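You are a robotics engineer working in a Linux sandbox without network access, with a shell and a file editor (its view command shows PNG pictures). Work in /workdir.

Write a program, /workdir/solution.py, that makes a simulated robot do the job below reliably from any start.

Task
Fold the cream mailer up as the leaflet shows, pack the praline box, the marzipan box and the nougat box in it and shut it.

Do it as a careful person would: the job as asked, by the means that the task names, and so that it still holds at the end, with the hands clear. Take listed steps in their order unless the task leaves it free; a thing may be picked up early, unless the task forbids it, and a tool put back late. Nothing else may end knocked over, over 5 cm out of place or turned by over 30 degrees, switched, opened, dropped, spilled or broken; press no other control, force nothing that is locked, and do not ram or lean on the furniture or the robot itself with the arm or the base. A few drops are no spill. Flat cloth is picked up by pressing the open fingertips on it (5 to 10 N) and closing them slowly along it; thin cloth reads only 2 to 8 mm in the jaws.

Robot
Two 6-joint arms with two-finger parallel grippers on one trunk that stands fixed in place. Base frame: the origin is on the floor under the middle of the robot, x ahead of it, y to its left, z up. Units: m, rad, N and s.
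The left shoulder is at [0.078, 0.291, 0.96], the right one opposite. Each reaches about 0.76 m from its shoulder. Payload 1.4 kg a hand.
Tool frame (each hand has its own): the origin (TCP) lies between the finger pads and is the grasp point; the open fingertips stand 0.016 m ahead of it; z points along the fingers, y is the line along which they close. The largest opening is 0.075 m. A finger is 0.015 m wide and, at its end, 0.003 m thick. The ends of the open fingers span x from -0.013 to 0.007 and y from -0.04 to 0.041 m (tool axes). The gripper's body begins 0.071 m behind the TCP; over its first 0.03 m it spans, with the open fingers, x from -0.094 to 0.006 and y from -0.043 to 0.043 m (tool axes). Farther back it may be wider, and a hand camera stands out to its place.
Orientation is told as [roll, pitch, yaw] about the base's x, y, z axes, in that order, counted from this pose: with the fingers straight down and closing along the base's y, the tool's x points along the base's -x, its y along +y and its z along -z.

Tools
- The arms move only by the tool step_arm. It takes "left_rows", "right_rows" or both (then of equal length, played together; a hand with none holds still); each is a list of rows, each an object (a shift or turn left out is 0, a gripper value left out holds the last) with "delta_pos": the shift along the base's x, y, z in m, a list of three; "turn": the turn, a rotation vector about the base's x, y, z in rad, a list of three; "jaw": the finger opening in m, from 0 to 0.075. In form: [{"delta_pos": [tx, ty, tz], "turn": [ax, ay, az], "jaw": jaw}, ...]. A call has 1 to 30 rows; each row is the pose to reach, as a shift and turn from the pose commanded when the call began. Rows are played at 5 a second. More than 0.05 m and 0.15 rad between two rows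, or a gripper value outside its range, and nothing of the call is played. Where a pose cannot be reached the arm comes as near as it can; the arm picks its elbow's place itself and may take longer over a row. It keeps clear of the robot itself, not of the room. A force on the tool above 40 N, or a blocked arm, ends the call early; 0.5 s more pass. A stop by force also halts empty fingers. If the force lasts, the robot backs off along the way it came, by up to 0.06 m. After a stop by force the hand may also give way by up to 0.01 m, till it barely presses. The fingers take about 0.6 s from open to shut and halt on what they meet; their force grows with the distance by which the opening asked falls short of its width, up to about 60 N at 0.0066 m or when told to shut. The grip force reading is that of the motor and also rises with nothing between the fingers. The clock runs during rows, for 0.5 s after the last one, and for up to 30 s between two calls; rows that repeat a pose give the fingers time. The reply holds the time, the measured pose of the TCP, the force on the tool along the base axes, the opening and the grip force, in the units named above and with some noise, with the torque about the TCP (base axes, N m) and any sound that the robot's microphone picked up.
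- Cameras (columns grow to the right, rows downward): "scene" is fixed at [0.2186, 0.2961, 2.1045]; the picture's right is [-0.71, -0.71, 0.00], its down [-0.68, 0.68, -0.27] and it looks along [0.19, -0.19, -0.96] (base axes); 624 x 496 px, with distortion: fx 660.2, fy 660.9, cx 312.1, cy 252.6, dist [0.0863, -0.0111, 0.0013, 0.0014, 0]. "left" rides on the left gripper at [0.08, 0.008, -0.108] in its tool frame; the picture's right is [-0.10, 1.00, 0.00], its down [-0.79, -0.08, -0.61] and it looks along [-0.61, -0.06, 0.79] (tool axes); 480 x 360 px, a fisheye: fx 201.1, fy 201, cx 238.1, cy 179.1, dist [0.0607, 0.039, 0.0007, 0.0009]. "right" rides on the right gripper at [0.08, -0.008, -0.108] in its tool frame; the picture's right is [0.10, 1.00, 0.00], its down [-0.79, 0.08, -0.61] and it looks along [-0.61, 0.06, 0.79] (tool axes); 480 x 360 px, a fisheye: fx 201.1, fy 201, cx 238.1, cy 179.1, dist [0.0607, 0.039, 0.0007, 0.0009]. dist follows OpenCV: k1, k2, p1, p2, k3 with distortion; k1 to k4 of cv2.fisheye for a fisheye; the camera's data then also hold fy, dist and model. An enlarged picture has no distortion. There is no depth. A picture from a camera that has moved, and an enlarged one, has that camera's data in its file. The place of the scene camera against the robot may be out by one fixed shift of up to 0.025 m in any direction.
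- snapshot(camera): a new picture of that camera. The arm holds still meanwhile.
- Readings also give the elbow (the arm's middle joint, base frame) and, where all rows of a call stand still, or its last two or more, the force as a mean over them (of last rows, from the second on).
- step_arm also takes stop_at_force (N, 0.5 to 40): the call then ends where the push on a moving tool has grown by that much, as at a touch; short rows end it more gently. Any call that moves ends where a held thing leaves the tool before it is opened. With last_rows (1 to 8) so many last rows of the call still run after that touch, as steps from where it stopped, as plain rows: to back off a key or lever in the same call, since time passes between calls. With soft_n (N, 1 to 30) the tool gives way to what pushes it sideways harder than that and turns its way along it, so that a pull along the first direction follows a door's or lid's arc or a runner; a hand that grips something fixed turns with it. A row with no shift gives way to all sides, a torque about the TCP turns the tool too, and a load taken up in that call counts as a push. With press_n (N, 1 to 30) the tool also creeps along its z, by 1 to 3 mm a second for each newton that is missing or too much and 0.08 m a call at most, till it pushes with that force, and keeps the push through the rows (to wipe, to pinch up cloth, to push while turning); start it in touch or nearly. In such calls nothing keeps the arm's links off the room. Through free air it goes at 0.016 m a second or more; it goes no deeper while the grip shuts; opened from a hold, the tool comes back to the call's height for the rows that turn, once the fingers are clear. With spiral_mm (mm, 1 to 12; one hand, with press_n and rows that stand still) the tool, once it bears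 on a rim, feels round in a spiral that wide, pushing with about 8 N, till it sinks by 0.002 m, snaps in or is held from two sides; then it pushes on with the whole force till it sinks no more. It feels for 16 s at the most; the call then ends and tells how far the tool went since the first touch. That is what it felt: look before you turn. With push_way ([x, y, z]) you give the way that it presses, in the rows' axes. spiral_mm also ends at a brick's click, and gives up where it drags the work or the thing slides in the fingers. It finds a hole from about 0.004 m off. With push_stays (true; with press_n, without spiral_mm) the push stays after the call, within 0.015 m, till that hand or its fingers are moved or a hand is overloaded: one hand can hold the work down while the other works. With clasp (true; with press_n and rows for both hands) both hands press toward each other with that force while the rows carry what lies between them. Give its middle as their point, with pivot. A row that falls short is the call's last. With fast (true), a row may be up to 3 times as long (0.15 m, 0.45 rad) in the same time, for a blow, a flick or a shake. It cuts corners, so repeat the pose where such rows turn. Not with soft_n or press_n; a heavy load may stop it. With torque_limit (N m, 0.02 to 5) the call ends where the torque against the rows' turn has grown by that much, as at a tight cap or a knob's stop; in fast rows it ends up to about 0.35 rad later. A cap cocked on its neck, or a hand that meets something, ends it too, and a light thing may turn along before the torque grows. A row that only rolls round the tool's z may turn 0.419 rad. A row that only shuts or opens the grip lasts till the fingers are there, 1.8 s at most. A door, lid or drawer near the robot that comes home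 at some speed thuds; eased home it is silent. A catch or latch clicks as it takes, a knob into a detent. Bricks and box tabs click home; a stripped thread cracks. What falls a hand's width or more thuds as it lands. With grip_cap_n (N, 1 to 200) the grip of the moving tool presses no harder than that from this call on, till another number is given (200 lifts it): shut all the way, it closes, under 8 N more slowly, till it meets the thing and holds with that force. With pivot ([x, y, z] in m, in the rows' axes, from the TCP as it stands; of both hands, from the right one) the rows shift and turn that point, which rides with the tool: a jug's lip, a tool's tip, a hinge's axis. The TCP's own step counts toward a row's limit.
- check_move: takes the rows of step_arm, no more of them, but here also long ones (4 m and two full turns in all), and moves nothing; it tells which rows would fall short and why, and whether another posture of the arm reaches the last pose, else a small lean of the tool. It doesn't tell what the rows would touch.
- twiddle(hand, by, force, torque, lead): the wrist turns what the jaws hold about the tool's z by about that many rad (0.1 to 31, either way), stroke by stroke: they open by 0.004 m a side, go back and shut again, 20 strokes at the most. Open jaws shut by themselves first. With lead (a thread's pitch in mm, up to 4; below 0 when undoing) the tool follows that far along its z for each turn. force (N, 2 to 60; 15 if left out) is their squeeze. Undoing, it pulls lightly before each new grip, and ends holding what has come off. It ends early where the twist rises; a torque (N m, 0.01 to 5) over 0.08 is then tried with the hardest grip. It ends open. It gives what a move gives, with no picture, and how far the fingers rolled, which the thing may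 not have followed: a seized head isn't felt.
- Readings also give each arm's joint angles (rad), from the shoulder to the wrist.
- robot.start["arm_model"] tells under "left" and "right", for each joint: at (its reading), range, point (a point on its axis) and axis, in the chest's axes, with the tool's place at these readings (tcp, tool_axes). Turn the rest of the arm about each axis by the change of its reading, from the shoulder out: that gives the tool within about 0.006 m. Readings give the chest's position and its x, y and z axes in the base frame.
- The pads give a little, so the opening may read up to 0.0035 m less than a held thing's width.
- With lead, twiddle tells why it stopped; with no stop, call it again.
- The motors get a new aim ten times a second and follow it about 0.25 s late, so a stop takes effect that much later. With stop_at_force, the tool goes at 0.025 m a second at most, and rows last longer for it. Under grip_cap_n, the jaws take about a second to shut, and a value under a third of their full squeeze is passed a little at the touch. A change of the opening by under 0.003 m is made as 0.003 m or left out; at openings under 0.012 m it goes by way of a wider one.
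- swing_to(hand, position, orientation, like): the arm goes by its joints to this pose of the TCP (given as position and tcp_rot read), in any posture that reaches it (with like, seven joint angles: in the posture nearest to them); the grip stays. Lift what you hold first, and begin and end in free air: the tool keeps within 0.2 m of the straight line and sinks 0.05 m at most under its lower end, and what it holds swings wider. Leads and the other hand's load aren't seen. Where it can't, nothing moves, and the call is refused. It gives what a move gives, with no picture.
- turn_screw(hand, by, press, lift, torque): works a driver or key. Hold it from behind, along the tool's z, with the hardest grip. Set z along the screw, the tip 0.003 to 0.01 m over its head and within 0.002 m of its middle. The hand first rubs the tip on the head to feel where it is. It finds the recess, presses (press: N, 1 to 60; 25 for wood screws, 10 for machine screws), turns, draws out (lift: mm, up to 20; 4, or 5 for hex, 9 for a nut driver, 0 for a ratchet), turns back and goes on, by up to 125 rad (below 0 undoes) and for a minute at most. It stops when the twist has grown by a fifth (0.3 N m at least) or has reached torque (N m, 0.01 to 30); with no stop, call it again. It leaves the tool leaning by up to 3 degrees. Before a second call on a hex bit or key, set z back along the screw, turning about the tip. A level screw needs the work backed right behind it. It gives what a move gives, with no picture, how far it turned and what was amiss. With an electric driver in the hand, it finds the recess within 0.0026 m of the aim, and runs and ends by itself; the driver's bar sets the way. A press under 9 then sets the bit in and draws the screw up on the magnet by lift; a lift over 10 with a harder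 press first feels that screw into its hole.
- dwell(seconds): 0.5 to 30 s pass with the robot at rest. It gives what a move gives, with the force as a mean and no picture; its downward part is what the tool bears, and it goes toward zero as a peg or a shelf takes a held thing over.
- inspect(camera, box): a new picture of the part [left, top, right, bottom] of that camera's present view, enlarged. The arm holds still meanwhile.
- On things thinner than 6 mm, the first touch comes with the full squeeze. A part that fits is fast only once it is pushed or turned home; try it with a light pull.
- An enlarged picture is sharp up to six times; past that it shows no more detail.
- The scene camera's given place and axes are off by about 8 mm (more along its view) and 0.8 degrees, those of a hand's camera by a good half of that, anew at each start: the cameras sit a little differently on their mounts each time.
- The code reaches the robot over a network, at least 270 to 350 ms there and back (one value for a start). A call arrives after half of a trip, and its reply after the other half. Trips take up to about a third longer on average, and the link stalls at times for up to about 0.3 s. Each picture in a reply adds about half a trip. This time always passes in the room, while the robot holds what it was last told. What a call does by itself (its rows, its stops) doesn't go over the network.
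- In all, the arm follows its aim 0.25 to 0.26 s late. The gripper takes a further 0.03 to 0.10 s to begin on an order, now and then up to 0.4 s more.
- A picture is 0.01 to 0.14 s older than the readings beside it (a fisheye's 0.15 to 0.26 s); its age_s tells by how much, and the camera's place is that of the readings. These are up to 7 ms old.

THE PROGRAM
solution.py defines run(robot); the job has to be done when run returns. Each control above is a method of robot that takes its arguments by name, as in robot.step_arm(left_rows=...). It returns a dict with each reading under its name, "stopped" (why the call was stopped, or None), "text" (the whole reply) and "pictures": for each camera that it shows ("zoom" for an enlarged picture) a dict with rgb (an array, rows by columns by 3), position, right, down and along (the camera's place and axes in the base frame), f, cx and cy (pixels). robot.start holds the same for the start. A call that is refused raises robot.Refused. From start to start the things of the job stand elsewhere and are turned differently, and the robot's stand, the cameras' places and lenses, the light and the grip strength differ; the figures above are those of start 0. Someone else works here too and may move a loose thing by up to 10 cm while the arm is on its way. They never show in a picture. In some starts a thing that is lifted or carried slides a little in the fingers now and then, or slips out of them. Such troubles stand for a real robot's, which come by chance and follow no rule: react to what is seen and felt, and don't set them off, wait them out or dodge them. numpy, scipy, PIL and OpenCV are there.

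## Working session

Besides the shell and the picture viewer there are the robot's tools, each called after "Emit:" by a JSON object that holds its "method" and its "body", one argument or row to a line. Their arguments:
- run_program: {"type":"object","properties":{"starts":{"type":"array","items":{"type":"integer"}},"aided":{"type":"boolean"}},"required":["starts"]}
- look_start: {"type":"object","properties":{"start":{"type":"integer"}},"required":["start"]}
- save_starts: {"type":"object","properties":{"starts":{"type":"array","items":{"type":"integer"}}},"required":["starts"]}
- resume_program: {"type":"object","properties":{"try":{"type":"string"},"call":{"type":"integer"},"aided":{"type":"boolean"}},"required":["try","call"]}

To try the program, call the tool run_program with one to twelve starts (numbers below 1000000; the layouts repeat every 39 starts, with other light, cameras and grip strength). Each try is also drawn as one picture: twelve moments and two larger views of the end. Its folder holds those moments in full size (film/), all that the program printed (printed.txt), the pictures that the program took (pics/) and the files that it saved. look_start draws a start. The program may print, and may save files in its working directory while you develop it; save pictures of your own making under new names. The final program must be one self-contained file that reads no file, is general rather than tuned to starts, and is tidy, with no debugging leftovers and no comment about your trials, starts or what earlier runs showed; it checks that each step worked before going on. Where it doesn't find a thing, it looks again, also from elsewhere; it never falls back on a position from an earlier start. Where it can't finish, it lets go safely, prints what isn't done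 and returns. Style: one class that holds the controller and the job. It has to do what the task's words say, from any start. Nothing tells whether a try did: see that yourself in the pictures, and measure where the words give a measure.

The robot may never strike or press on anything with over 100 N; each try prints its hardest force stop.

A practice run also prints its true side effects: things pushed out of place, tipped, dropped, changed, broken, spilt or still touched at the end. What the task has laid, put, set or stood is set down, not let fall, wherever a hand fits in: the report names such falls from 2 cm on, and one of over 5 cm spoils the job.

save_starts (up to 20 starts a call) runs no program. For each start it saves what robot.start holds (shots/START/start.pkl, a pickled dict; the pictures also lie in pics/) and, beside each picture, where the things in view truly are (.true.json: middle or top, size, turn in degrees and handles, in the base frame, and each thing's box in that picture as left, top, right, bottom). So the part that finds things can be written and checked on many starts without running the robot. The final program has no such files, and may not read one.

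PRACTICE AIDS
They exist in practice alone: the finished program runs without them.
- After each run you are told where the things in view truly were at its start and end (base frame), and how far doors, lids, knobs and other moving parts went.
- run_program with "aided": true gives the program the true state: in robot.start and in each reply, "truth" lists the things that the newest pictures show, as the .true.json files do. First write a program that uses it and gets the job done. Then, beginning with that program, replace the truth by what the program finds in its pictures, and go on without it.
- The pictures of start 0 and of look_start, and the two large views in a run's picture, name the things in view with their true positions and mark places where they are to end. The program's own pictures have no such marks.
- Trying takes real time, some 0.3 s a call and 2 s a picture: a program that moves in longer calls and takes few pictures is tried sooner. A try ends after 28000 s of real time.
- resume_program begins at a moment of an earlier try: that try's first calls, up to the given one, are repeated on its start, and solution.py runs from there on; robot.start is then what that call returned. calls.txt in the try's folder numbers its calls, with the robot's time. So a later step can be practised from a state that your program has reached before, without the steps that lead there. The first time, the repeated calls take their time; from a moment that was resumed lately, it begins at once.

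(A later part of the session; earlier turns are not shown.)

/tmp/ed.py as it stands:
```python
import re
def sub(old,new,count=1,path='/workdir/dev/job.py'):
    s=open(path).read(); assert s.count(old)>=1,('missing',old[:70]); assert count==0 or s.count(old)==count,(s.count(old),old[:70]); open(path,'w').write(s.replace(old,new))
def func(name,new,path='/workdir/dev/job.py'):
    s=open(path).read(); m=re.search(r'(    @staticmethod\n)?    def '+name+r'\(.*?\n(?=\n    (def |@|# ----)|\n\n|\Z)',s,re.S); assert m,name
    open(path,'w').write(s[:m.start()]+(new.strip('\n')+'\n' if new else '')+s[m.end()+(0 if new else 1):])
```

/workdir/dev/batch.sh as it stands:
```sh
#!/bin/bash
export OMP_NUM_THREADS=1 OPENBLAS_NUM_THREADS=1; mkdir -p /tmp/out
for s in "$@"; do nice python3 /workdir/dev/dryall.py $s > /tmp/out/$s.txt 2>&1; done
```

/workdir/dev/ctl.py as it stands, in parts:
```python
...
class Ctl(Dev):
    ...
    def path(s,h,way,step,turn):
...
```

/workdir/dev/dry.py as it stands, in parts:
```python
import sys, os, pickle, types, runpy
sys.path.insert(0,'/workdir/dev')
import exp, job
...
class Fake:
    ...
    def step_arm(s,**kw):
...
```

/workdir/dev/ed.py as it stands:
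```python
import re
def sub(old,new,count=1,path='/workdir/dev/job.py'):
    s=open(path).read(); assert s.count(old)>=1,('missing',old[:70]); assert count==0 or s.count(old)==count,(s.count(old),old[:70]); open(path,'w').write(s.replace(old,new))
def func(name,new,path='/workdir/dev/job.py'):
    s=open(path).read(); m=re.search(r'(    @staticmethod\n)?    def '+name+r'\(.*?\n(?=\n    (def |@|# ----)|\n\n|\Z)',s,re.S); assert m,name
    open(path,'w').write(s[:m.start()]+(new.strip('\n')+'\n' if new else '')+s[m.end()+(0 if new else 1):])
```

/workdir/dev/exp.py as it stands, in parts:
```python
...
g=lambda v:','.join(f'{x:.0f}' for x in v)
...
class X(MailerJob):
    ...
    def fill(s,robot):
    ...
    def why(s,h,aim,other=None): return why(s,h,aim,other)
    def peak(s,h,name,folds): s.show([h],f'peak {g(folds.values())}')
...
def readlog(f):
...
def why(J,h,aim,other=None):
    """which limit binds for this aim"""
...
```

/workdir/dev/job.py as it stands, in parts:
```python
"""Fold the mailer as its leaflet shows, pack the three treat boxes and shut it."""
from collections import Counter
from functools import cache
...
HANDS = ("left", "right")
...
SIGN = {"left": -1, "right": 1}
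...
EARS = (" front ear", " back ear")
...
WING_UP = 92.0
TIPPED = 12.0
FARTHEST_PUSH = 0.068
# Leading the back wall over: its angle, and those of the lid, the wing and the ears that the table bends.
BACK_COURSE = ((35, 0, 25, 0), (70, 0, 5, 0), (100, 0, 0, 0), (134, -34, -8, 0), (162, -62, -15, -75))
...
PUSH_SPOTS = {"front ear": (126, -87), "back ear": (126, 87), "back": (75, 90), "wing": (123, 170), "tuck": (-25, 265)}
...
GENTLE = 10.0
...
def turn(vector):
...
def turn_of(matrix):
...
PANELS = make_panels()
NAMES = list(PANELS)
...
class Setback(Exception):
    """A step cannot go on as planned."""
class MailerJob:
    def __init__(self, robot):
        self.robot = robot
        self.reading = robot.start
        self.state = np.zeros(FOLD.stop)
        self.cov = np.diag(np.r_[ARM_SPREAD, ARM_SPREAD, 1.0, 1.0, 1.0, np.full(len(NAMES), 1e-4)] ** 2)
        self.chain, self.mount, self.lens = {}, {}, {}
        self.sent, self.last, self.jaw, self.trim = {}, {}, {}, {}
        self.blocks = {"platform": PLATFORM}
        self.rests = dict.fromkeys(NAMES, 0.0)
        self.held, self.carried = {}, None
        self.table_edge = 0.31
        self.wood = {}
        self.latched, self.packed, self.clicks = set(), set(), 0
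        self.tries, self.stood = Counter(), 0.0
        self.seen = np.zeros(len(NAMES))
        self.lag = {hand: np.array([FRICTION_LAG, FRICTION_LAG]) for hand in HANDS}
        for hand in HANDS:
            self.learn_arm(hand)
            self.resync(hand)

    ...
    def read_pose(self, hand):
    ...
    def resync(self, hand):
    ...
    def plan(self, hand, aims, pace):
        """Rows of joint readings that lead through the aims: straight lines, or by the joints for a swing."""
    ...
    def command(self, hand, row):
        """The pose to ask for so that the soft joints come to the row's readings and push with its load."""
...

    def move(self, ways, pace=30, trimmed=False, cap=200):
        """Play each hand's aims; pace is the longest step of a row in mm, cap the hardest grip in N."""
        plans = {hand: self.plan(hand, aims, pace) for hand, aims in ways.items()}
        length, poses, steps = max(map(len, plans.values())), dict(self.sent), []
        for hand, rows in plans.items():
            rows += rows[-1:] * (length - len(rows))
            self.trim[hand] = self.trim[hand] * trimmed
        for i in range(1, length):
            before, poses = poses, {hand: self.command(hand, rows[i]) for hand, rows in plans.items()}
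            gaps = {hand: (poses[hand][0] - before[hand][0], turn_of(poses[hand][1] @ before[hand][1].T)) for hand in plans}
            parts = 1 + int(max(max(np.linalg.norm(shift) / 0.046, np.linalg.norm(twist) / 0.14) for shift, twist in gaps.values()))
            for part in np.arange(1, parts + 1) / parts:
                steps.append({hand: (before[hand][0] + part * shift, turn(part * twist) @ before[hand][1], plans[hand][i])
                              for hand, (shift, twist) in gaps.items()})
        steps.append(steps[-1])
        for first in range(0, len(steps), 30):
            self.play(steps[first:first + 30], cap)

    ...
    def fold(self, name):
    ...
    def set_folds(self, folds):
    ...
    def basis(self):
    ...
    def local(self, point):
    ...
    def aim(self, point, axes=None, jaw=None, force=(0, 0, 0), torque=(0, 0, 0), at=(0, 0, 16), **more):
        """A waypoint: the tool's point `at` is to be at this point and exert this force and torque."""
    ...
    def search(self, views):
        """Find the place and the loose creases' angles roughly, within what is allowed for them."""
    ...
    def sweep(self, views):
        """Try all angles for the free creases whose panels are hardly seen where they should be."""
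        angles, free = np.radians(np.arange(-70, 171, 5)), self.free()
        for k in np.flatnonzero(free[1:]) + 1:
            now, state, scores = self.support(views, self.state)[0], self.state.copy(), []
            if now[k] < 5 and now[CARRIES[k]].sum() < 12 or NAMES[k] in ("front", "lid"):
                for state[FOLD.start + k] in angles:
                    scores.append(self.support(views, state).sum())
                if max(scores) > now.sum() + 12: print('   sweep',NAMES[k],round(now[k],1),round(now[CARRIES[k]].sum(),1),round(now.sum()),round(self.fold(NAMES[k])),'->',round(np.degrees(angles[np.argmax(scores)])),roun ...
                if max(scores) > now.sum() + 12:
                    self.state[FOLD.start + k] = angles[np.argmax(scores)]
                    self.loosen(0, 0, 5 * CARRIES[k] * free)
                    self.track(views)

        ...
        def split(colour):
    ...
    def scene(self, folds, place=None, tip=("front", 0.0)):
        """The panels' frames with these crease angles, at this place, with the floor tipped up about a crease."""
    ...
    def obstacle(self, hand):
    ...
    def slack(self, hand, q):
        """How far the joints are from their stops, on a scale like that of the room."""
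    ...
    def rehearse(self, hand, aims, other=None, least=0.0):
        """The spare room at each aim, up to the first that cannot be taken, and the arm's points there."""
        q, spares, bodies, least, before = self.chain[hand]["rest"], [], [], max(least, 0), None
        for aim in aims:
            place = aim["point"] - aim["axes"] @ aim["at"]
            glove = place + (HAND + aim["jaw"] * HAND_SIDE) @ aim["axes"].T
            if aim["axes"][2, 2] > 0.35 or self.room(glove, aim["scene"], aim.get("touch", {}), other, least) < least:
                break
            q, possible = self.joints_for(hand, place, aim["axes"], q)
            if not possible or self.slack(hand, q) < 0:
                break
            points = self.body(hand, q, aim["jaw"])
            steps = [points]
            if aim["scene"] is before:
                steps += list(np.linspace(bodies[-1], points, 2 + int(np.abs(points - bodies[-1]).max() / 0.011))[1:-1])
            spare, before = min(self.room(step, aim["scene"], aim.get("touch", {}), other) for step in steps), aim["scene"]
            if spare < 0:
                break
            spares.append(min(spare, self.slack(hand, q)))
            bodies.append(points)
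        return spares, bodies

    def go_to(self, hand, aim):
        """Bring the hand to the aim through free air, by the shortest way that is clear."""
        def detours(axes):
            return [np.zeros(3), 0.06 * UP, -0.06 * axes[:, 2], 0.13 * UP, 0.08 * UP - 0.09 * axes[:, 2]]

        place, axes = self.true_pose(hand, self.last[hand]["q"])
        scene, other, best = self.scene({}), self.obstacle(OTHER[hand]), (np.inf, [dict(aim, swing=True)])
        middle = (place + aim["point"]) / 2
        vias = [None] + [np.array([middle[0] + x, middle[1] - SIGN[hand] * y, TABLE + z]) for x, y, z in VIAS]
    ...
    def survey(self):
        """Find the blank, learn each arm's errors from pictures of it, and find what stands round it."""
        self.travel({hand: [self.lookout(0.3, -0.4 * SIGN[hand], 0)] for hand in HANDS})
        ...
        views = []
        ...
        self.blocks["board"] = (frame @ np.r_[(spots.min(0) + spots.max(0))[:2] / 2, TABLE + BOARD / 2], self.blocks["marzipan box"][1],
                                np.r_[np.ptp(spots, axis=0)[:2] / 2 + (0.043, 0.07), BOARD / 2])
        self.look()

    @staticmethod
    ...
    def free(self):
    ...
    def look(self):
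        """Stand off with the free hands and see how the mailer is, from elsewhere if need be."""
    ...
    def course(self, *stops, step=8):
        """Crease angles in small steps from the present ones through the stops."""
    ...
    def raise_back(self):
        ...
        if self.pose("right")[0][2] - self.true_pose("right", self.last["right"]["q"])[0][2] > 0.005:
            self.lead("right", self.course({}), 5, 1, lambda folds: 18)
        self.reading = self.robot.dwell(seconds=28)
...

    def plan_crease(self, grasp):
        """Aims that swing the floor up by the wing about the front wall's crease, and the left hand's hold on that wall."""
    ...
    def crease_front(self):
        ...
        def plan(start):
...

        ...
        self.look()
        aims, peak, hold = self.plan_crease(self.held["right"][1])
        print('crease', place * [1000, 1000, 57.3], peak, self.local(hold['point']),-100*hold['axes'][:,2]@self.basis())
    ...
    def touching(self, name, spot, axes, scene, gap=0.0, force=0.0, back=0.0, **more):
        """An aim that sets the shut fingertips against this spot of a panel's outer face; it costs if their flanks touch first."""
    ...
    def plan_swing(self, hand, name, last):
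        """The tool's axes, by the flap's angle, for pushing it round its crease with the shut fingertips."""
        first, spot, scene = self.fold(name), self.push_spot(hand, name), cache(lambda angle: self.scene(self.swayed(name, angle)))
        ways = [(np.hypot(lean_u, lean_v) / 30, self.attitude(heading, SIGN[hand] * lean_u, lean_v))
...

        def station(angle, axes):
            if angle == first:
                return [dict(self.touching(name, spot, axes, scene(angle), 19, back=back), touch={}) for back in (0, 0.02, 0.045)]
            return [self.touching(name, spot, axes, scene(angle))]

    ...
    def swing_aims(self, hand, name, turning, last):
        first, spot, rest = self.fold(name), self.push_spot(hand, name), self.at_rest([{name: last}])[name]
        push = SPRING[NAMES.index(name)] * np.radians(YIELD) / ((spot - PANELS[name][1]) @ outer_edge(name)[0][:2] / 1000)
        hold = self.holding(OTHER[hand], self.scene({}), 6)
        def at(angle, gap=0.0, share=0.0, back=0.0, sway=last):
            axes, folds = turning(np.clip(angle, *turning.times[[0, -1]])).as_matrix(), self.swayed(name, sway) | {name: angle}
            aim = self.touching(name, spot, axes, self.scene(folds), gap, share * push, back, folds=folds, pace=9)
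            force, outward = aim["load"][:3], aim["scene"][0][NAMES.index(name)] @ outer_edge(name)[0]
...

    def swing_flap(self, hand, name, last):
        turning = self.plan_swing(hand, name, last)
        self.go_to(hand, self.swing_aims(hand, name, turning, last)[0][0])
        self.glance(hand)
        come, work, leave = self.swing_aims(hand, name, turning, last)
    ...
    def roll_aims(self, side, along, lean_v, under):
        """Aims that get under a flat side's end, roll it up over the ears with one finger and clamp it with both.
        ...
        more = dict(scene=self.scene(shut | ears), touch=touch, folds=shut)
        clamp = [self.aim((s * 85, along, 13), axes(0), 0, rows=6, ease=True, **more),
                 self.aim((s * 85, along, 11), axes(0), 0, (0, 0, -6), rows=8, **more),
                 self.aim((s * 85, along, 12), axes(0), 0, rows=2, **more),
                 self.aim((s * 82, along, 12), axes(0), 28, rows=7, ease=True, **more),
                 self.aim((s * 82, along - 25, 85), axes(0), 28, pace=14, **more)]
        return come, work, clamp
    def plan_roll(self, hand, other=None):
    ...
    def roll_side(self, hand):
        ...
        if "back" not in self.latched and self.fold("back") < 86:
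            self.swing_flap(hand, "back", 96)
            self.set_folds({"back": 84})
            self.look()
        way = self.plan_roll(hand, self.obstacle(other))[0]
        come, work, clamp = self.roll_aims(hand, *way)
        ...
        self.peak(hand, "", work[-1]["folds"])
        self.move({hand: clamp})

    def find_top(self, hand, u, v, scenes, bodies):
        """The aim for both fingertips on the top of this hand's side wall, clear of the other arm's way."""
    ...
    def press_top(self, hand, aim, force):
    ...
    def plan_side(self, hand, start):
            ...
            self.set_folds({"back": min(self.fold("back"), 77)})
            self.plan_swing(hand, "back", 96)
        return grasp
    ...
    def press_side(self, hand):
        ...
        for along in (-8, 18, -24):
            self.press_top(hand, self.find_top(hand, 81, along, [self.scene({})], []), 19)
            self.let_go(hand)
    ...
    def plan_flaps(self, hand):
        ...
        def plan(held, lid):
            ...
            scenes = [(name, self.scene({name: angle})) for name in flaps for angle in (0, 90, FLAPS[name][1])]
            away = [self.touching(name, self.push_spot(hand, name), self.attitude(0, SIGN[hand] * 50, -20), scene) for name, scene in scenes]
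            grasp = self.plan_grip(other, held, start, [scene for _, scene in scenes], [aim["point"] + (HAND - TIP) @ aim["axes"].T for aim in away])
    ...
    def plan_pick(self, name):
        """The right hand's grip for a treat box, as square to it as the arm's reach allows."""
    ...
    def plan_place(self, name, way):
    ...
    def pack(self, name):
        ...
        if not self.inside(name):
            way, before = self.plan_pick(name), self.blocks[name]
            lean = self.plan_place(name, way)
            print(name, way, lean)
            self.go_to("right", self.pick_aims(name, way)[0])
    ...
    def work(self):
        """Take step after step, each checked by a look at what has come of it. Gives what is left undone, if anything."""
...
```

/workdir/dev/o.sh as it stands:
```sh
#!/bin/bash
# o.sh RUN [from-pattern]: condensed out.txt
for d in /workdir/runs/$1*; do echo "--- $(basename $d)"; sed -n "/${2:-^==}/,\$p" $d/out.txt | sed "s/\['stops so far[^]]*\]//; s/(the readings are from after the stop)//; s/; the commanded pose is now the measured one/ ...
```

```bash
cd /workdir; cat > /tmp/e4.py <<'E'
import sys; sys.path.insert(0,'/workdir/dev')
from ed import *
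sub('self.course({}), 5, 1','self.course({"back": self.fold("back")}), 5, 1')
sub('''BOARD / 2])
        self.look()
''','''BOARD / 2])
''')
E
python3 /tmp/e4.py; grep -n "dwell" dev/dry.py; (dev/batch.sh 12 0 & dev/batch.sh 19 5; wait); for s in 12 0 19 5; do echo "--$s"; cut -c1-130 /tmp/out/$s.txt | grep -v "^front\|^crease\|^back\|box (" | sed 's/^== //' | tr '\n' ';' | cut -c1-1900; echo; done
```

```text
48:    def dwell(s,seconds): s.clock+=seconds; return s.reply()
--12
1 raising the wing sim 15 cpu 0 at 421,167,-84;wing [ 17.2 -24.1  95.5] [ 17.  -34.   92.5] hold [-50. 181.   4.] 10.000000000000085;2 raising the back wall sim 103 cpu 8 at 355,200,-113;3 raising the front wall sim 228 cpu 14 at 420,200,-92;4 holding the front wall for the right side sim 283 cpu 15 at 420,200,-92;side [420. 200. -92.] [ -43.3 -101.8    0. ] [0.6 0.8 0. ];5 turning the right front ear in sim 300 cpu 21 at 420,200,-92;6 turning the right back ear in sim 329 cpu 24 at 420,200,-92;7 rolling the right side up sim 365 cpu 28 at 420,200,-92;roll (-15, -15, 20);8 pressing the right side home sim 430 cpu 29 at 420,200,-92;9 holding the front wall for the left side sim 460 cpu 30 at 420,200,-92;side [420. 200. -92.] [  26.2 -106.     0. ] [-0.8  0.6  0. ];10 turning the left front ear in sim 474 cpu 35 at 420,200,-92;11 turning the left back ear in sim 503 cpu 38 at 420,200,-92;12 rolling the left side up sim 543 cpu 41 at 420,200,-92;roll (-5, -22, 20);13 pressing the left side home sim 583 cpu 41 at 420,200,-92;14 packing the praline box sim 614 cpu 42 at 420,200,-92;15 packing the marzipan box sim 693 cpu 43 at 380,90,-90;16 packing the nougat box sim 743 cpu 44 at 380,90,-90;17 folding the tuck sim 793 cpu 44 at 380,90,-90;flaps lid -18 [ 68. 169.   0.] [-1. -0.  0.];18 folding the right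 wing sim 906 cpu 67 at 380,130,-90;flaps tuck -29.000000000000004 [ -1.4 270.4   0. ] [ 0.9 -0.5  0. ];19 shutting the lid sim 964 cpu 74 at 380,130,-90;shut left (-30, -90, -8);LEFT: None sim 1021 cpu 74;

--0
1 raising the wing sim 17 cpu 0 at 488,235,-97;wing [ 17.2 -24.1  95.5] [ 17.  -34.   92.5] hold [-50. 181.   4.] 10.000000000000012;2 raising the back wall sim 129 cpu 13 at 365,200,-115;3 raising the front wall sim 254 cpu 20 at 420,200,-92;4 holding the front wall for the right side sim 309 cpu 21 at 420,200,-92;side [420. 200. -92.] [ -43.3 -101.8    0. ] [0.6 0.8 0. ];5 turning the right front ear in sim 326 cpu 29 at 420,200,-92;6 turning the right back ear in sim 355 cpu 32 at 420,200,-92;7 rolling the right side up sim 391 cpu 37 at 420,200,-92;roll (-15, -15, 20);8 pressing the right side home sim 456 cpu 38 at 420,200,-92;9 holding the front wall for the left side sim 486 cpu 39 at 420,200,-92;side [420. 200. -92.] [  26.2 -106.     0. ] [-0.8  0.6  0. ];10 turning the left front ear in sim 500 cpu 45 at 420,200,-92;11 turning the left back ear in sim 530 cpu 48 at 420,200,-92;12 rolling the left side up sim 569 cpu 51 at 420,200,-92;roll (-5, -22, 20);13 pressing the left side home sim 609 cpu 52 at 420,200,-92;14 packing the praline box sim 641 cpu 52 at 420,200,-92;15 packing the marzipan box sim 717 cpu 54 at 380,90,-90;16 packing the nougat box sim 767 cpu 54 at 380,90,-90;17 folding the tuck sim 817 cpu 55 at 380,90,-90;flaps lid -18 [ 68. 161.   0.] [-1.  -0.1  0. ];18 folding the right wing sim 930 cpu 79 at 380,130,-90;flaps tuck -29.000000000000004 [ -1.4 270.4   0. ] [ 0.9 -0.5  0. ];19 shutting the lid sim 988 cpu 87 at 380,130,-90;shut left (-30, -90, -8);LEFT: None sim 1046 cpu 87;

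--19
1 raising the wing sim 14 cpu 0 at 438,0,-62;wing [ 17.2 -24.1  95.5] [ 17.  -34.   92.5] hold [-50. 181.   4.] 10.000000000000085;2 raising the back wall sim 135 cpu 12 at 355,200,-113;3 raising the front wall sim 259 cpu 19 at 420,200,-92;4 holding the front wall for the right side sim 314 cpu 20 at 420,200,-92;side [420. 200. -92.] [ -43.3 -101.8    0. ] [0.6 0.8 0. ];5 turning the right front ear in sim 331 cpu 26 at 420,200,-92;6 turning the right back ear in sim 360 cpu 29 at 420,200,-92;7 rolling the right side up sim 396 cpu 33 at 420,200,-92;roll (-15, -15, 20);8 pressing the right side home sim 461 cpu 34 at 420,200,-92;9 holding the front wall for the left side sim 491 cpu 34 at 420,200,-92;side [420. 200. -92.] [  26.2 -106.     0. ] [-0.8  0.6  0. ];10 turning the left front ear in sim 505 cpu 40 at 420,200,-92;11 turning the left back ear in sim 535 cpu 43 at 420,200,-92;12 rolling the left side up sim 574 cpu 45 at 420,200,-92;roll (-5, -22, 20);13 pressing the left side home sim 615 cpu 46 at 420,200,-92;14 packing the praline box sim 646 cpu 46 at 420,200,-92;15 packing the marzipan box sim 727 cpu 48 at 380,90,-90;16 packing the nougat box sim 781 cpu 48 at 380,90,-90;17 folding the tuck sim 832 cpu 48 at 380,90,-90;flaps lid -18 [ 68. 169.   0.] [-1. -0.  0.];18 folding the right wing sim 945 cpu 71 at 380,130,-90;flaps tuck -29.000000000000004 [ -1.4 270.4   0. ] [ 0.9 -0.5  0. ];19 shutting the lid sim 1003 cpu 79 at 380,130,-90;shut left (-30, -90, -8);LEFT: None sim 1061 cpu 80;

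--5
1 raising the wing sim 16 cpu 0 at 335,194,140;wing [ 17.2 -24.1  95.5] [ 17.2 -24.1  95.5] hold [-50. 181.   4.] 10.00000000000005;2 raising the back wall sim 171 cpu 17 at 315,200,-105;3 raising the front wall sim 302 cpu 25 at 420,200,-92;4 holding the front wall for the right side sim 357 cpu 26 at 420,200,-92;side [395. 140. -90.] [ -43.3 -101.8    0. ] [0.6 0.8 0. ];5 turning the right front ear in sim 379 cpu 38 at 395,140,-90;6 turning the right back ear in sim 407 cpu 41 at 395,140,-90;7 rolling the right side up sim 441 cpu 44 at 395,140,-90;roll (-5, -15, 28);8 pressing the right side home sim 506 cpu 46 at 395,140,-90;9 holding the front wall for the left side sim 534 cpu 46 at 395,140,-90;side [395. 140. -90.] [  26.2 -106.     0. ] [-0.8  0.6  0. ];10 turning the left front ear in sim 548 cpu 52 at 395,140,-90;11 turning the left back ear in sim 578 cpu 55 at 395,140,-90;12 rolling the left side up sim 616 cpu 58 at 395,140,-90;roll (-15, -15, 20);13 pressing the left side home sim 656 cpu 59 at 395,140,-90;14 packing the praline box sim 687 cpu 59 at 395,140,-90;15 packing the marzipan box sim 741 cpu 59 at 395,140,-90;16 packing the nougat box sim 817 cpu 61 at 380,90,-90;17 folding the tuck sim 870 cpu 61 at 380,90,-90;flaps lid -18 [ 68. 169.   0.] [-1. -0.  0.];18 folding the right wing sim 983 cpu 84 at 380,130,-90;flaps tuck -29.000000000000004 [ -1.4 270.4   0. ] [ 0.9 -0.5  0. ];19 shutting the lid sim 1041 cpu 92 at 380,130,-90;shut left (-30, -90, -8);LEFT: None sim 1098 cpu 92;
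```

```bash
cd /workdir; cat dev/sol_full.py; cat > dev/sol_full.py <<'E'
import os, sys
os.environ['OMP_NUM_THREADS']='1'
sys.path.insert(0,'/workdir/dev')
import cv2; cv2.setNumThreads(1)
from exp import *
def run(robot):
    out=sys.stdout; sys.stdout=open('out.txt','w',buffering=1); job.MOST_TRIES=3
    spec=open('/workdir/dev/resume.txt').read().split('\n')
    try:
        if 'arm_model' not in robot.start or robot.start.get('clock',1)>0.5:
            name,call=spec[0].split(); J=X(robot,(name,int(call))); J.tries=Counter(); exec('\n'.join(spec[1:]))
        else:
            J=X(robot); J.survey()
        print('LEFT',J.work(),J.reading['clock'])
    except SystemExit: pass
    except Exception:
        import traceback; traceback.print_exc(file=sys.stdout)
    sys.stdout=out
E
cp dev/sol_full.py solution.py; printf '058_start19 166\nJ.set_folds({"right outer":51,"right top":36,"right inner":65}); J.stood=82\n' > dev/resume.txt
```

```text
import sys; sys.path.insert(0,'/workdir/dev')
from exp import *
import traceback
def run(robot):
    sys.stdout=open('out.txt','w',buffering=1)
    J=X(robot); job.MOST_TRIES=3
    try:
        J.survey(); print(); print('edge',round(J.table_edge,3),{k[:3]:g(v[0]*1000) for k,v in J.blocks.items() if k!='platform'})
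        print('LEFT',J.work())
    except SystemExit: pass
    except Exception: traceback.print_exc(file=sys.stdout)
```

Emit:
{"method": "resume_program", "body": {
  "try": "058_start19",
  "call": 166,
  "aided": true
}}

```text
start 19: the program ran to its end; ended at 645 s after 22 calls; force stops 0; side effects: none; picture: runs/059_start19/film.png
truly, at the start (base frame, m): cream mailer middle [0.438, 0.0, 0.721], turned -62.0 degrees; praline box middle [0.552, -0.409, 0.739], turned 108.0 degrees; cream mailer inside top [0.442, 0.002, 0.723], turned -62.0 degrees; marzipan box middle [0.528, -0.335, 0.738], turned 108.0 degrees; nougat box middle [0.503, -0.26, 0.738], turned 108.0 degrees; cream mailer left front ear middle [0.312, 0.056, 0.721], turned to -0.0 degrees (shut 90.0, open 0.0); cream mailer left outer wall middle [0.381, 0.106, 0.721], turned to -0.0 degrees (shut 90.0, open 0.0); cream mailer left wall top middle [0.365, 0.137, 0.721], turned to 0.0 degrees (shut 90.0, open 0.0); cream mailer front wall middle [0.363, -0.04, 0.721], turned to 0.0 degrees (shut 90.0, open 0.0); cream mailer left inner wall middle [0.348, 0.167, 0.721], turned to 0.0 degrees (shut 90.0, open 0.0); cream mailer left back ear middle [0.461, 0.136, 0.721], turned to 0.0 degrees (shut 90.0, open 0.0); cream mailer right front ear middle [0.416, -0.135, 0.721], turned to -0.0 degrees (shut 90.0, open 0.0); cream mailer back wall middle [0.514, 0.041, 0.721], turned to -0.0 degrees (shut 90.0, open 0.0); cream mailer right outer wall middle [0.495, -0.105, 0.721], turned to -0.0 degrees (shut 90.0, open 0.0); cream mailer left lid wing middle [0.54, 0.169, 0.721], turned to 0.0 degrees (shut 90.0, open 0.0); cream mailer right wall top middle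 [0.512, -0.136, 0.721], turned to 0.0 degrees (shut 90.0, open 0.0)
truly, at the end (base frame, m): cream mailer middle [0.431, 0.207, 0.721], turned -93.0 degrees; praline box middle [0.552, -0.409, 0.739], turned 108.0 degrees; cream mailer inside top [0.435, 0.207, 0.723], turned -93.0 degrees; marzipan box middle [0.528, -0.335, 0.738], turned 108.0 degrees; nougat box middle [0.503, -0.26, 0.738], turned 108.0 degrees; cream mailer right inner wall middle [0.426, 0.106, 0.792], turned to 64.9 degrees (shut 90.0, open 0.0); cream mailer right lid wing middle [0.52, 0.103, 0.827], turned to -2.8 degrees (shut 90.0, open 0.0); cream mailer right wall top middle [0.425, 0.079, 0.774], turned to 35.7 degrees (shut 90.0, open 0.0); cream mailer left lid wing middle [0.53, 0.303, 0.827], turned to -4.8 degrees (shut 90.0, open 0.0); cream mailer left front ear middle [0.368, 0.319, 0.748], turned to 0.0 degrees (shut 90.0, open 0.0); cream mailer right front ear middle [0.38, 0.123, 0.759], turned to 86.3 degrees (shut 90.0, open 0.0); cream mailer tuck flap middle [0.567, 0.201, 0.895], turned to -0.3 degrees (shut 90.0, open 0.0); cream mailer right outer wall middle [0.426, 0.099, 0.746], turned to 50.6 degrees (shut 90.0, open 0.0); cream mailer right back ear middle [0.462, 0.119, 0.755], turned to 84.7 degrees (shut 90.0, open 0.0); cream mailer lid middle [0.524, 0.203, 0.828], turned to -23.5 degrees (shut 90.0, open 0.0); cream mailer left inner wall middle [0.44, 0.396, 0.723], turned to 0.1 degrees (shut 90.0, open 0.0)
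truly, parts that move: cream mailer left front ear turns from 90 (shut) to 0 (open) degrees: -0 at the start, -0.4 to 0.2 on the way, 0 at the end; cream mailer left outer wall turns from 90 (shut) to 0 (open) degrees: -0 at the start, -0 to 3.4 on the way, 0.4 at the end; cream mailer left wall top turns from 90 (shut) to 0 (open) degrees: 0 at the start, -0.1 to 3.9 on the way, 1.2 at the end; cream mailer front wall turns from 90 (shut) to 0 (open) degrees: 0 at the start, 0 to 111.2 on the way, 61.8 at the end; cream mailer left inner wall turns from 90 (shut) to 0 (open) degrees: 0 at the start, 0 to 0.1 on the way, 0.1 at the end; cream mailer left back ear turns from 90 (shut) to 0 (open) degrees: 0 at the start, -39.2 to 0 on the way, -19.3 at the end; cream mailer right front ear turns from 90 (shut) to 0 (open) degrees: -0 at the start, -0 to 161.7 on the way, 86.3 at the end; cream mailer back wall turns from 90 (shut) to 0 (open) degrees: -0 at the start, -0 to 149.7 on the way, 80.6 at the end
```

```bash
cd /workdir; dev/o.sh 059 . | cut -c1-220
```

```text
--- 059_start19
#168 r fit82 426,206,-91 e-5,1,0 FW88+1 LBE-19+0 RFE86-2 BW81-0 ROW51-1? LLW-5+5 RWT36-7? RIW65+5 L-24+0 RBE85-2?
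== #168 523s rolling the right side up
Setback in rolling the right side up: the right hand finds no way round.
#176 lr fit81 431,207,-93 e-7,4,0 FW62-3? LBE-19+1 RFE86+2 BW81-0? ROW51-0 LLW-5+5 RWT36-12 RIW65+13 L-24-0 RBE85+1
== #176 542s holding the front wall for the right side
Setback in holding the front wall for the right side: the hands find no place where they can work on the mailer.
#180 rl fit76 431,207,-93 e-6,4,0 FW62-4? LBE-19+1? RFE86+3 BW81+0? ROW51-0 LLW-5+5 RWT36-13 RIW65+14 L-24-0 RBE85+2
== #180 576s holding the front wall for the right side
Setback in holding the front wall for the right side: the hands find no place where they can work on the mailer.
#184 lr fit77 431,207,-93 e-6,2,0 FW62-4? LBE-19+1? RFE86+3 BW81+0? ROW51+0 LLW-5+5 RWT36-13 RIW65+14 L-24+0 RBE85+2
== #184 610s holding the front wall for the right side
Setback in holding the front wall for the right side: the hands find no place where they can work on the mailer.
#188 lr fit76 431,207,-93 e-5,1,0 FW62-4? LBE-19+1? RFE86+3 BW81+0? ROW51+0 LLW-5+5 RWT36-14 RIW65+16 L-24-0 RBE85+2
LEFT holding the front wall for the right side 643.6
```

```bash
cd /workdir; cat > /tmp/e5.py <<'E'
import sys; sys.path.insert(0,'/workdir/dev')
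from ed import *
func('push_spot','''
    def push_spot(self, hand, name):
        """The panel, and the spot on it, by which this hand pushes a crease round. The back wall goes along with a flat wing."""
        panel = hand + " wing" if name == "back" and self.fold(hand + " wing") < 25 else name
        u, v = PUSH_SPOTS[panel.removeprefix(hand + " ")]
        return panel, np.array([SIGN[hand] * u, v])
''')
sub("self.touching(name, spot, axes, scene(angle), 19, back=back)","self.touching(*spot, axes, scene(angle), 19, back=back)")
sub("self.touching(name, spot, axes, scene(angle))]","self.touching(*spot, axes, scene(angle))]")
sub("((spot - PANELS[name][1]) @ outer_edge","((spot[1] - PANELS[name][1]) @ outer_edge")
sub("aim = self.touching(name, spot, axes, self.scene(folds), gap","aim = self.touching(*spot, axes, self.scene(folds), gap")
sub("self.touching(name, self.push_spot(hand, name), self.attitude","self.touching(*self.push_spot(hand, name), self.attitude")
sub('self.swing_flap(hand, "back", 96)','self.swing_flap(hand, "back", PAST_UPRIGHT)')
sub('self.plan_swing(hand, "back", 96)','self.plan_swing(hand, "back", PAST_UPRIGHT)')
sub("TIPPED = 12.0\n","TIPPED = 12.0\nPAST_UPRIGHT = 98.0\n")
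sub('''    def swing_flap(self, hand, name, last):
        turning = self.plan_swing(hand, name, last)
''','''    def swing_flap(self, hand, name, last):
        turning = self.plan_swing(hand, name, last)
        print('swing',name,*[g(-100*r[:,2]) for r in turning(turning.times).as_matrix()])
''')
E
python3 /tmp/e5.py; cat > dev/at.py <<'E'
import sys; sys.path.insert(0,'/workdir/dev')
from exp import *
def at(run,call):
    e=[e for e in readlog(glob.glob(f'/workdir/runs/{run}*')[0]+'/log.pkl') if e['call']==call][0]
    J=X.__new__(X); J.fill(None); J.__dict__.update(e['all'])
    if e['name']=='step_arm': J.reading=e['reply']
    return J
E
cat > /tmp/t2.py <<'E'
import sys; sys.path.insert(0,'/workdir/dev')
from at import *
for run,c in (('059',168),('058_start19',150),('058_start12',222)):
    J=at(run,c); 
    if run=='059': J.set_folds({"right outer":51,"right top":30,"right inner":70})
    try:
        t=J.plan_swing('right','back',98); print(*[g(-100*r[:,2]) for r in t(t.times).as_matrix()])
    except Setback as e: print(e)
    way=J.plan_roll('right',J.obstacle('left'))[0]; print(way)
    if run=='059':
        come,work,clamp=J.roll_aims('right',*way)
        for a in come+work[::3]: print(g(J.local(a['point'])),round(a['jaw']*1000),g(-100*a['axes'][:,2]@J.basis()),g(a['folds'].values()),g(J.local(a['point']-2*a['axes']@(a['at']*[0,1,0]))),why(J,'right',a))
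E
python3 /tmp/t2.py
```

```text
91,-0,41 91,16,39
(-15, -22, 20)
128,-32,104 68 76,-37,53 51,30,70 157,-32,63 joint2=46 front@6,2,16=51 table@6,-4,5=53
94,-15,80 68 76,-37,53 51,30,70 123,-15,39 table@6,-4,5=29 front@6,0,16=35 right inner@6,-15,-60=47
94,-15,80 68 76,-37,53 51,30,70 123,-15,39 table@6,-4,5=29 front@6,0,16=35 right inner@6,-15,-60=47
94,-15,80 50 76,-37,53 51,30,70 123,-15,39 front@6,0,16=32 table@6,-4,5=36 right inner@6,-15,-60=47
94,-15,80 50 76,-37,53 51,30,70 123,-15,39 front@6,0,16=32 table@6,-4,5=36 right inner@6,-15,-60=47
92,-15,80 50 75,-37,55 52,30,70 122,-15,40 front@6,0,11=31 table@6,-4,5=37 right inner@6,-15,-60=47
66,-15,77 50 53,-37,76 71,30,70 107,-15,49 front@6,0,11=30 right front ear@6,46,-60=40 right inner@6,-15,-60=47
43,-15,66 50 26,-37,89 90,30,70 91,-15,52 front@6,0,-8=23 right front ear@6,0,-60=40 right inner@6,-15,-60=47
43,-15,61 50 22,-37,90 90,36,70 91,-15,49 front@6,0,-15=22 right front ear@-23,21,-148=40 right inner@6,-15,-60=45
48,-15,44 44 11,-37,92 90,59,70 91,-15,39 front@6,0,-23=17 joint2=32 right top@6,-15,-60=35
55,-15,31 36 4,-37,93 90,77,70 91,-15,30 front@6,0,-32=13 joint2=22 right outer@6,-15,-60=27
61,-15,25 31 1,-37,93 90,86,70 91,-15,25 front@6,0,-32=11 joint2=19 right outer@6,-15,-60=22
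63,-15,24 29 0,-37,93 90,89,70 91,-15,24 front@6,0,-42=11 joint2=18 right outer@6,-15,-60=21
63,-15,24 29 0,-37,93 90,89,70 91,-15,24 front@6,0,-42=11 joint2=18 right outer@6,-15,-60=21
91,-0,41 91,16,39
(-5, -22, 20)
91,-0,41 91,16,39
(-5, -15, 20)
```

Emit:
{"method": "resume_program", "body": {
  "try": "058_start19",
  "call": 166,
  "aided": true
}}

```text
start 19: the program ran to its end; ended at 817 s after 92 calls; force stops 0; side effects: parcel front is still touched; picture: runs/060_start19/film.png
truly, at the start (base frame, m): cream mailer middle [0.438, 0.0, 0.721], turned -62.0 degrees; praline box middle [0.552, -0.409, 0.739], turned 108.0 degrees; cream mailer inside top [0.442, 0.002, 0.723], turned -62.0 degrees; marzipan box middle [0.528, -0.335, 0.738], turned 108.0 degrees; nougat box middle [0.503, -0.26, 0.738], turned 108.0 degrees; cream mailer left front ear middle [0.312, 0.056, 0.721], turned to -0.0 degrees (shut 90.0, open 0.0); cream mailer left outer wall middle [0.381, 0.106, 0.721], turned to -0.0 degrees (shut 90.0, open 0.0); cream mailer left wall top middle [0.365, 0.137, 0.721], turned to 0.0 degrees (shut 90.0, open 0.0); cream mailer front wall middle [0.363, -0.04, 0.721], turned to 0.0 degrees (shut 90.0, open 0.0); cream mailer left inner wall middle [0.348, 0.167, 0.721], turned to 0.0 degrees (shut 90.0, open 0.0); cream mailer left back ear middle [0.461, 0.136, 0.721], turned to 0.0 degrees (shut 90.0, open 0.0); cream mailer right front ear middle [0.416, -0.135, 0.721], turned to -0.0 degrees (shut 90.0, open 0.0); cream mailer back wall middle [0.514, 0.041, 0.721], turned to -0.0 degrees (shut 90.0, open 0.0); cream mailer right outer wall middle [0.495, -0.105, 0.721], turned to -0.0 degrees (shut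 90.0, open 0.0); cream mailer left lid wing middle [0.54, 0.169, 0.721], turned to 0.0 degrees (shut 90.0, open 0.0); cream mailer right wall top middle [0.512, -0.136, 0.721], turned to 0.0 degrees (shut 90.0, open 0.0)
truly, at the end (base frame, m): cream mailer middle [0.439, 0.136, 0.721], turned -90.0 degrees; praline box middle [0.552, -0.409, 0.739], turned 108.0 degrees; cream mailer inside top [0.443, 0.136, 0.723], turned -90.0 degrees; marzipan box middle [0.528, -0.335, 0.738], turned 108.0 degrees; nougat box middle [0.503, -0.26, 0.738], turned 108.0 degrees; cream mailer left front ear middle [0.383, 0.244, 0.752], turned to 0.0 degrees (shut 90.0, open 0.0); cream mailer front wall middle [0.384, 0.135, 0.753], turned to 88.2 degrees (shut 90.0, open 0.0); cream mailer left outer wall middle [0.438, 0.256, 0.722], turned to 0.0 degrees (shut 90.0, open 0.0); cream mailer left wall top middle [0.437, 0.291, 0.722], turned to 0.9 degrees (shut 90.0, open 0.0); cream mailer back wall middle [0.497, 0.136, 0.753], turned to 81.7 degrees (shut 90.0, open 0.0); cream mailer left back ear middle [0.504, 0.244, 0.75], turned to -19.3 degrees (shut 90.0, open 0.0); cream mailer right front ear middle [0.408, 0.049, 0.752], turned to 84.9 degrees (shut 90.0, open 0.0); cream mailer left inner wall middle [0.437, 0.325, 0.722], turned to 0.1 degrees (shut 90.0, open 0.0); cream mailer left lid wing middle [0.53, 0.237, 0.828], turned to -4.7 degrees (shut 90.0, open 0.0); cream mailer lid middle [0.529, 0.137, 0.829], turned to -23.0 degrees (shut 90.0, open 0.0); cream mailer right inner wall middle [0.44, 0.034, 0.79], turned to 68.4 degrees (shut 90.0, open 0.0)
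truly, parts that move: cream mailer left front ear turns from 90 (shut) to 0 (open) degrees: -0 at the start, -0 to -0 on the way, 0 at the end; cream mailer left outer wall turns from 90 (shut) to 0 (open) degrees: -0 at the start, -0 to 0.7 on the way, 0 at the end; cream mailer left wall top turns from 90 (shut) to 0 (open) degrees: 0 at the start, 0 to 1.3 on the way, 0.9 at the end; cream mailer front wall turns from 90 (shut) to 0 (open) degrees: 0 at the start, 0 to 88.2 on the way, 88.2 at the end; cream mailer left inner wall turns from 90 (shut) to 0 (open) degrees: 0 at the start, 0 to 0.1 on the way, 0.1 at the end; cream mailer left back ear turns from 90 (shut) to 0 (open) degrees: 0 at the start, -19.3 to 0 on the way, -19.3 at the end; cream mailer right front ear turns from 90 (shut) to 0 (open) degrees: -0 at the start, -0 to 89.4 on the way, 84.9 at the end; cream mailer back wall turns from 90 (shut) to 0 (open) degrees: -0 at the start, -0 to 90.1 on the way, 81.7 at the end
```

```bash
cd /workdir; dev/o.sh 060 . | cut -c1-200
```

```text
--- 060_start19
#168 r fit83 426,206,-91 e-5,1,0 FW88+2 LBE-19-0 RFE86-2 BW81-1 ROW51-1? LLW-5+5 RWT36-6? RIW65+5 L-24+0 RBE85-2?
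== #168 523s rolling the right side up
swing back 91,-0,41 91,16,39
#170 r fit64 426,206,-91 e-5,2,0 FW88+2 LBE-19-0 RFE86-2 BW81+0 ROW51-2? LLW-5+5? RWT36-6 RIW65+5 L-24-0? RBE85-2
#173 peak 98 542s r=121,68,112 e=-1,-1,-0 r=0 F=0.2,0.0,0.3 w=0 | 426,206,-91 FW=88 LBE=-19 RFE=86? BW=89 ROW=50 LLW=-5? RWT=36 RIW=65 L=-24? RBE=86 RLW=15
#176 r fit77 426,206,-91 e-8,2,0 FW88+1 LBE-19+0 RFE86-2 BW86-0 ROW50+0? LLW-5+5 RWT36-10? RIW65+9 L-23+1 RBE85-2? RLW7-10?
roll (-15, -22, 20)
#181 peak 566s r=97,-15,82 e=-0,0,0 r=0 F=0.2,-0.2,0.1 w=68 | 426,206,-91 FW=88 LBE=-19? RFE=86 BW=86 ROW=50 LLW=-5? RWT=36 RIW=65 L=-23? RBE=85 RLW=7
#184 peak 90,88,72 578s r=70,-15,21 e=7,0,-3 r=1 F=1.0,-0.3,0.2 w=29 | 426,206,-91 FW=88 LBE=-19? RFE=89 BW=87 ROW=89 LLW=-5? RWT=58 RIW=109 L=-23? RBE=89 RLW=7
#188 r fit83 425,205,-91 e-4,2,-0 FW88+2 LBE-19+1 RFE86-1 BW86+0 ROW57-6? LLW-5+5 RWT37-18? RIW69+16 L-23-0 RBE85-2? RLW7-9?
== #188 591s rolling the right side up
roll (-15, -22, 20)
#193 peak 609s r=98,-14,86 e=-1,1,0 r=0 F=2.3,-1.0,1.0 w=68 | 425,205,-91 FW=88 LBE=-19? RFE=86 BW=86 ROW=52 LLW=-5? RWT=36 RIW=69 L=-23? RBE=85 RLW=7
Setback in rolling the right side up: stopped in row 27 (right hand): the held thing left the tool.
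#207 rl fit76 414,203,-94 e-6,3,0 FW62-1? LBE-19+0 RFE84+2 BW85+0? ROW52-2 LLW-5+5 RWT36-3 RIW69+6 L-23-1 RBE85+2 RLW7-9
== #207 645s holding the front wall for the right side
side [395. 100. -90.] [-61.5 -99.4 0. ] [0.4 0.9 0. ]
#209 l fit64 414,203,-94 e-7,2,-0 FW62+3 LBE-19+2 RFE84+1 BW85+0 ROW52-3? LLW-5+5 RWT36-4? RIW69+7 L-23-0? RBE85+5? RLW7-9
 sweep left top 0.8 1.6 152 0 -> 170 12.5
#218 r fit74 403,108,-88 e-6,-0,0 LWT1+169 FW88+1 LBE-19-0 RFE85+1 BW79+2 ROW52-1? LLW-5+5 RWT36-6? RIW68+9 L-25-2 RBE85+5? RLW7-9?
== #218 680s rolling the right side up
swing back 91,-0,41 91,16,39
#220 r fit54 403,108,-88 e-7,2,0 LWT1+173 FW88+1 LBE-19-0 RFE85+1? BW79-0 ROW52+0? LLW-5+5? RWT35-5 RIW68+9 L-25+0? RBE84+5 RLW7-9
#226 peak 98 703s r=121,70,118 e=-1,0,6 r=1 F=-2.8,2.7,0.4 w=0 | 403,108,-88 FW=88 LBE=-19 RFE=85? BW=90 ROW=50 LLW=-5? RWT=35 RIW=68 L=-25? RBE=86 RLW=14
#229 r fit77 403,108,-88 e-8,4,0 LWT1+172 FW88+1 LBE-19-1 RFE85+1 BW86+0 ROW50-2? LLW-5+5 RWT35-6? RIW68+9 L-23-1 RBE85+5? RLW7-9?
Setback in rolling the right side up: the right hand cannot roll its side up.
#237 lr fit66 409,109,-90 e-6,4,0 LWT1+172? FW62-3? LBE-19+1 RFE85+1 BW84-0? ROW50-1 LLW-5+5 RWT35-7 RIW68+10 L-23+0 RBE85+4 RLW7-9
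== #237 729s holding the front wall for the right side
#239 l fit60 409,109,-90 e-6,4,-0 LWT1+172? FW62+2 LBE-19+1? RFE85+2 BW84-1 ROW50+1 LLW-5+5? RWT35-7 RIW68+10 L-23+0 RBE85+5 RLW7-9
#249 lr fit67 440,135,-90 e-6,5,-0 LWT1+172? FW62-3? LBE-19+1 RFE85+0 BW83+0? ROW50-1 LLW-5+5 RWT35-9 RIW68+11 L-23-0 RBE85+4 RLW7-9
side [434.1 139.7 -90.1] [ -51.3 -103.9 0. ] [0.7 0.7 0. ]
#251 l fit54 440,135,-90 e-7,2,-0 LWT1+174 FW62-1 LBE-19+3 RFE85-2 BW83-1 ROW50-3? LLW-5+5 RWT35-9? RIW68+10 L-23+1? RBE85+4? RLW7-9
#258 r fit76 439,136,-90 e-4,3,0 LWT1+171 FW88+1 LBE-19+0 RFE85-1 BW82+0 ROW50-1? LLW-5+5 RWT35-10? RIW68+10 L-23-0 RBE85+5? RLW7-9?
LEFT rolling the right side up 816.3
```

```bash
cd /workdir
cat > /tmp/e6.py <<'E'
import sys; sys.path.insert(0,'/workdir/dev')
from ed import *
sub("from collections import Counter","import re\nfrom collections import Counter")
func('move','''
    def move(self, ways, pace=30, trimmed=False, cap=200):
        """Play each hand's aims; pace is the longest step of a row in mm, cap the hardest grip in N."""
        plans = {hand: self.plan(hand, aims, pace) for hand, aims in ways.items()}
        length = max(map(len, plans.values()))
        for hand, rows in plans.items():
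            rows += rows[-1:] * (length + 1 - len(rows))
            self.trim[hand] = self.trim[hand] * trimmed
        orders = [{hand: (*self.command(hand, rows[i]), rows[i]) for hand, rows in plans.items()} for i in range(1, length + 1)]
        while orders:
            orders = self.play(orders, cap)
''')
func('play','''
    def cut_up(self, orders):
        """Steps through the ordered poses that are short enough for a row, each with the number of orders done by then."""
        poses = self.sent
        for done, order in enumerate(orders):
            gaps = {hand: (place - poses[hand][0], turn_of(axes @ poses[hand][1].T)) for hand, (place, axes, _) in order.items()}
            parts = 1 + int(max(max(np.linalg.norm(shift) / 0.046, np.linalg.norm(twist) / 0.14) for shift, twist in gaps.values()))
            for part in np.arange(1, parts + 1) / parts:
                yield done + int(part), {hand: (poses[hand][0] + part * shift, turn(part * twist) @ poses[hand][1], order[hand][2])
                                         for hand, (shift, twist) in gaps.items()}
            poses = order

    def play(self, orders, cap):
        """Make one call of the orders, and give those that are left. Card that slides out of idle fingers is no reason to stop."""
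        steps, calls = list(self.cut_up(orders[:30]))[:30], {}
        for hand in orders[0]:
            (origin, basis), calls[hand + "_rows"] = self.sent[hand], []
            for place, axes, row in (step[hand] for _, step in steps):
                order = dict(delta_pos=(place - origin).tolist(), turn=turn_of(axes @ basis.T).tolist())
                if abs(row["jaw"] - self.jaw[hand]) >= 0.003:
                    order["jaw"] = self.jaw[hand] = float(row["jaw"])
                calls[hand + "_rows"].append(order)
                self.sent[hand], self.last[hand] = (place, axes), dict(row, folds={})
                self.set_folds(row.get("folds", {}))
        self.reading = self.robot.step_arm(**calls, grip_cap_n=GENTLE if self.carried else cap)
        self.clicks += self.reading["text"].count("click")
        slid = re.search(r"row (\\d+) \\((\\w+) hand\\): the held thing left", self.reading["stopped"] or "")
        if slid and slid[2] not in self.held and not self.carried:
            idle = {hand: (*self.sent[hand], self.last[hand]) for hand in HANDS}
            self.sent, self.jaw[slid[2]] = {hand: self.read_pose(hand) for hand in HANDS}, -1.0
            return [idle | order for order in orders[max(1, steps[min(int(slid[1]), len(steps)) - 1][0]):]]
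        halted = [hand for hand in HANDS if self.reading["stopped"] or f"{hand} hand out of reach" in self.reading["text"]]
        for hand in halted:
            self.resync(hand)
        if halted:
            raise Setback(self.reading["stopped"] or f"the {halted[0]} hand fell short")
        return orders[steps[-1][0]:]
''')
sub('''        for k in np.flatnonzero(free[1:]) + 1:
            now, state''','''        near = ["front", "lid", "tuck"] + [view["hand"] + part for view in views for part in EARS + (" outer", " wing")]
        for k in [NAMES.index(name) for name in near if free[NAMES.index(name)]]:
            now, state''')
sub("self.tries, self.stood = Counter(), 0.0","self.tries, self.stood, self.daring = Counter(), 0.0, 0.0")
sub("[], [], max(least, 0), None","[], [], max(least, -self.daring) - self.daring * (least == 0), None")
sub("if not possible or self.slack(hand, q) < 0:","if not possible or self.slack(hand, q) < -self.daring:")
sub('''            if spare < 0:
                break
            spares.append''','''            if spare < -self.daring:
                break
            spares.append''')
sub("max(least, -self.daring) - self.daring * (least == 0), None","max(least, 0) - self.daring, None")
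sub('''    def go_to(self, hand, aim):''','''    def insist(self, plan, *given):
        """Make a plan that was found possible before, with a little less room to spare if need be."""
        for self.daring in (0.0, 4.0):
            try:
                return plan(*given)
            except Setback:
                if self.daring:
                    raise
            finally:
                self.daring = 0.0
        return None

    def go_to(self, hand, aim):''')
func('insist','''
    def insist(self, plan, *given):
        """Make a plan that was found possible before, with a little less room to spare if need be."""
        try:
            return plan(*given)
        except Setback:
            self.daring = 4.0
            return plan(*given)
        finally:
            self.daring = 0.0
''')
sub("turning = self.plan_swing(hand, name, last)","turning = self.insist(self.plan_swing, hand, name, last)")
sub("way = self.plan_roll(hand, self.obstacle(other))[0]","way = self.insist(self.plan_roll, hand, self.obstacle(other))[0]")
sub('aims, peak, hold = self.plan_crease(self.held["right"][1])','aims, peak, hold = self.insist(self.plan_crease, self.held["right"][1])')
sub("self.press_top(hand, self.find_top(hand, 81, along, [self.scene({})], []), 19)","self.press_top(hand, self.insist(self.find_top, hand, 81, along, [self.scene({})], []), 19)")
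sub("lean = self.plan_place(name, way)\n","lean = self.insist(self.plan_place, name, way)\n")
sub("way, before = self.plan_pick(name), self.blocks[name]","way, before = self.insist(self.plan_pick, name), self.blocks[name]")
sub('''self.set_folds({"back": 84})''','''self.set_folds({"back": 86, hand + " wing": max(6, self.fold(hand + " wing"))})''')
sub('''        clamp = [self.aim((s * 85, along, 13), axes(0), 0, rows=6, ease=True, **more),
                 self.aim((s * 85, along, 11), axes(0), 0, (0, 0, -6), rows=8, **more),
                 self.aim((s * 85, along, 12), axes(0), 0, rows=2, **more),
                 self.aim((s * 82, along, 12), axes(0), 28, rows=7, ease=True, **more),
''','''        clamp = [self.aim((s * 85, along, 17), axes(0), 0, rows=7, ease=True, **more),
                 self.aim((s * 85, along, 16), axes(0), 0, rows=4, **more),
                 self.aim((s * 85, along, 9), axes(0), 0, (0, 0, -22), rows=10, **more),
                 self.aim((s * 85, along, 9), axes(0), 0, (0, 0, -22), rows=3, **more),
                 self.aim((s * 85, along, 9), axes(0), 0, (0, 0, -4), rows=3, **more),
                 self.aim((s * 82, along, 10), axes(0), 28, (0, 0, -2), rows=7, ease=True, **more),
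''')
sub('''        self.move({hand: clamp})
''','''        for part in (clamp[:2],clamp[2:4],clamp[4:6]):
            self.move({hand: part}, cap=10)
            self.peak(hand, "", {})
        self.move({hand: clamp[6:]})
''')
E
python3 /tmp/e6.py; OMP_NUM_THREADS=1 python3 dev/dryall.py 19 7 | head -5;  printf '060_start19 174\nJ.set_folds({"back":86})\nJ.until=("holding the front wall for the right",)\n' > dev/resume.txt; python3 dev/log.py 060 173 176 r | cut -c1-100
```

```text
LEFT: rolling the right side up sim 2 cpu 0
173  r=121,68,112 e=-1,-1,-0 F=-0,-1,-1 ft=-2,4,-1 w=0  426,206,-91 FW=88 LBE=-19 RFE=86 BW=89 ROW=5
174  r=168,106,116 e=0,-1,-3 F=2,-1,2 ft=1,-4,2 w=0  426,206,-91 FW=88 LBE=-19 RFE=86 BW=86 ROW=50 L
175  r=150,-24,252 e=0,-1,-0 F=1,-1,1 ft=2,-3,0 w=75  426,206,-91 FW=88 LBE=-19 RFE=86 BW=86 ROW=50 
```

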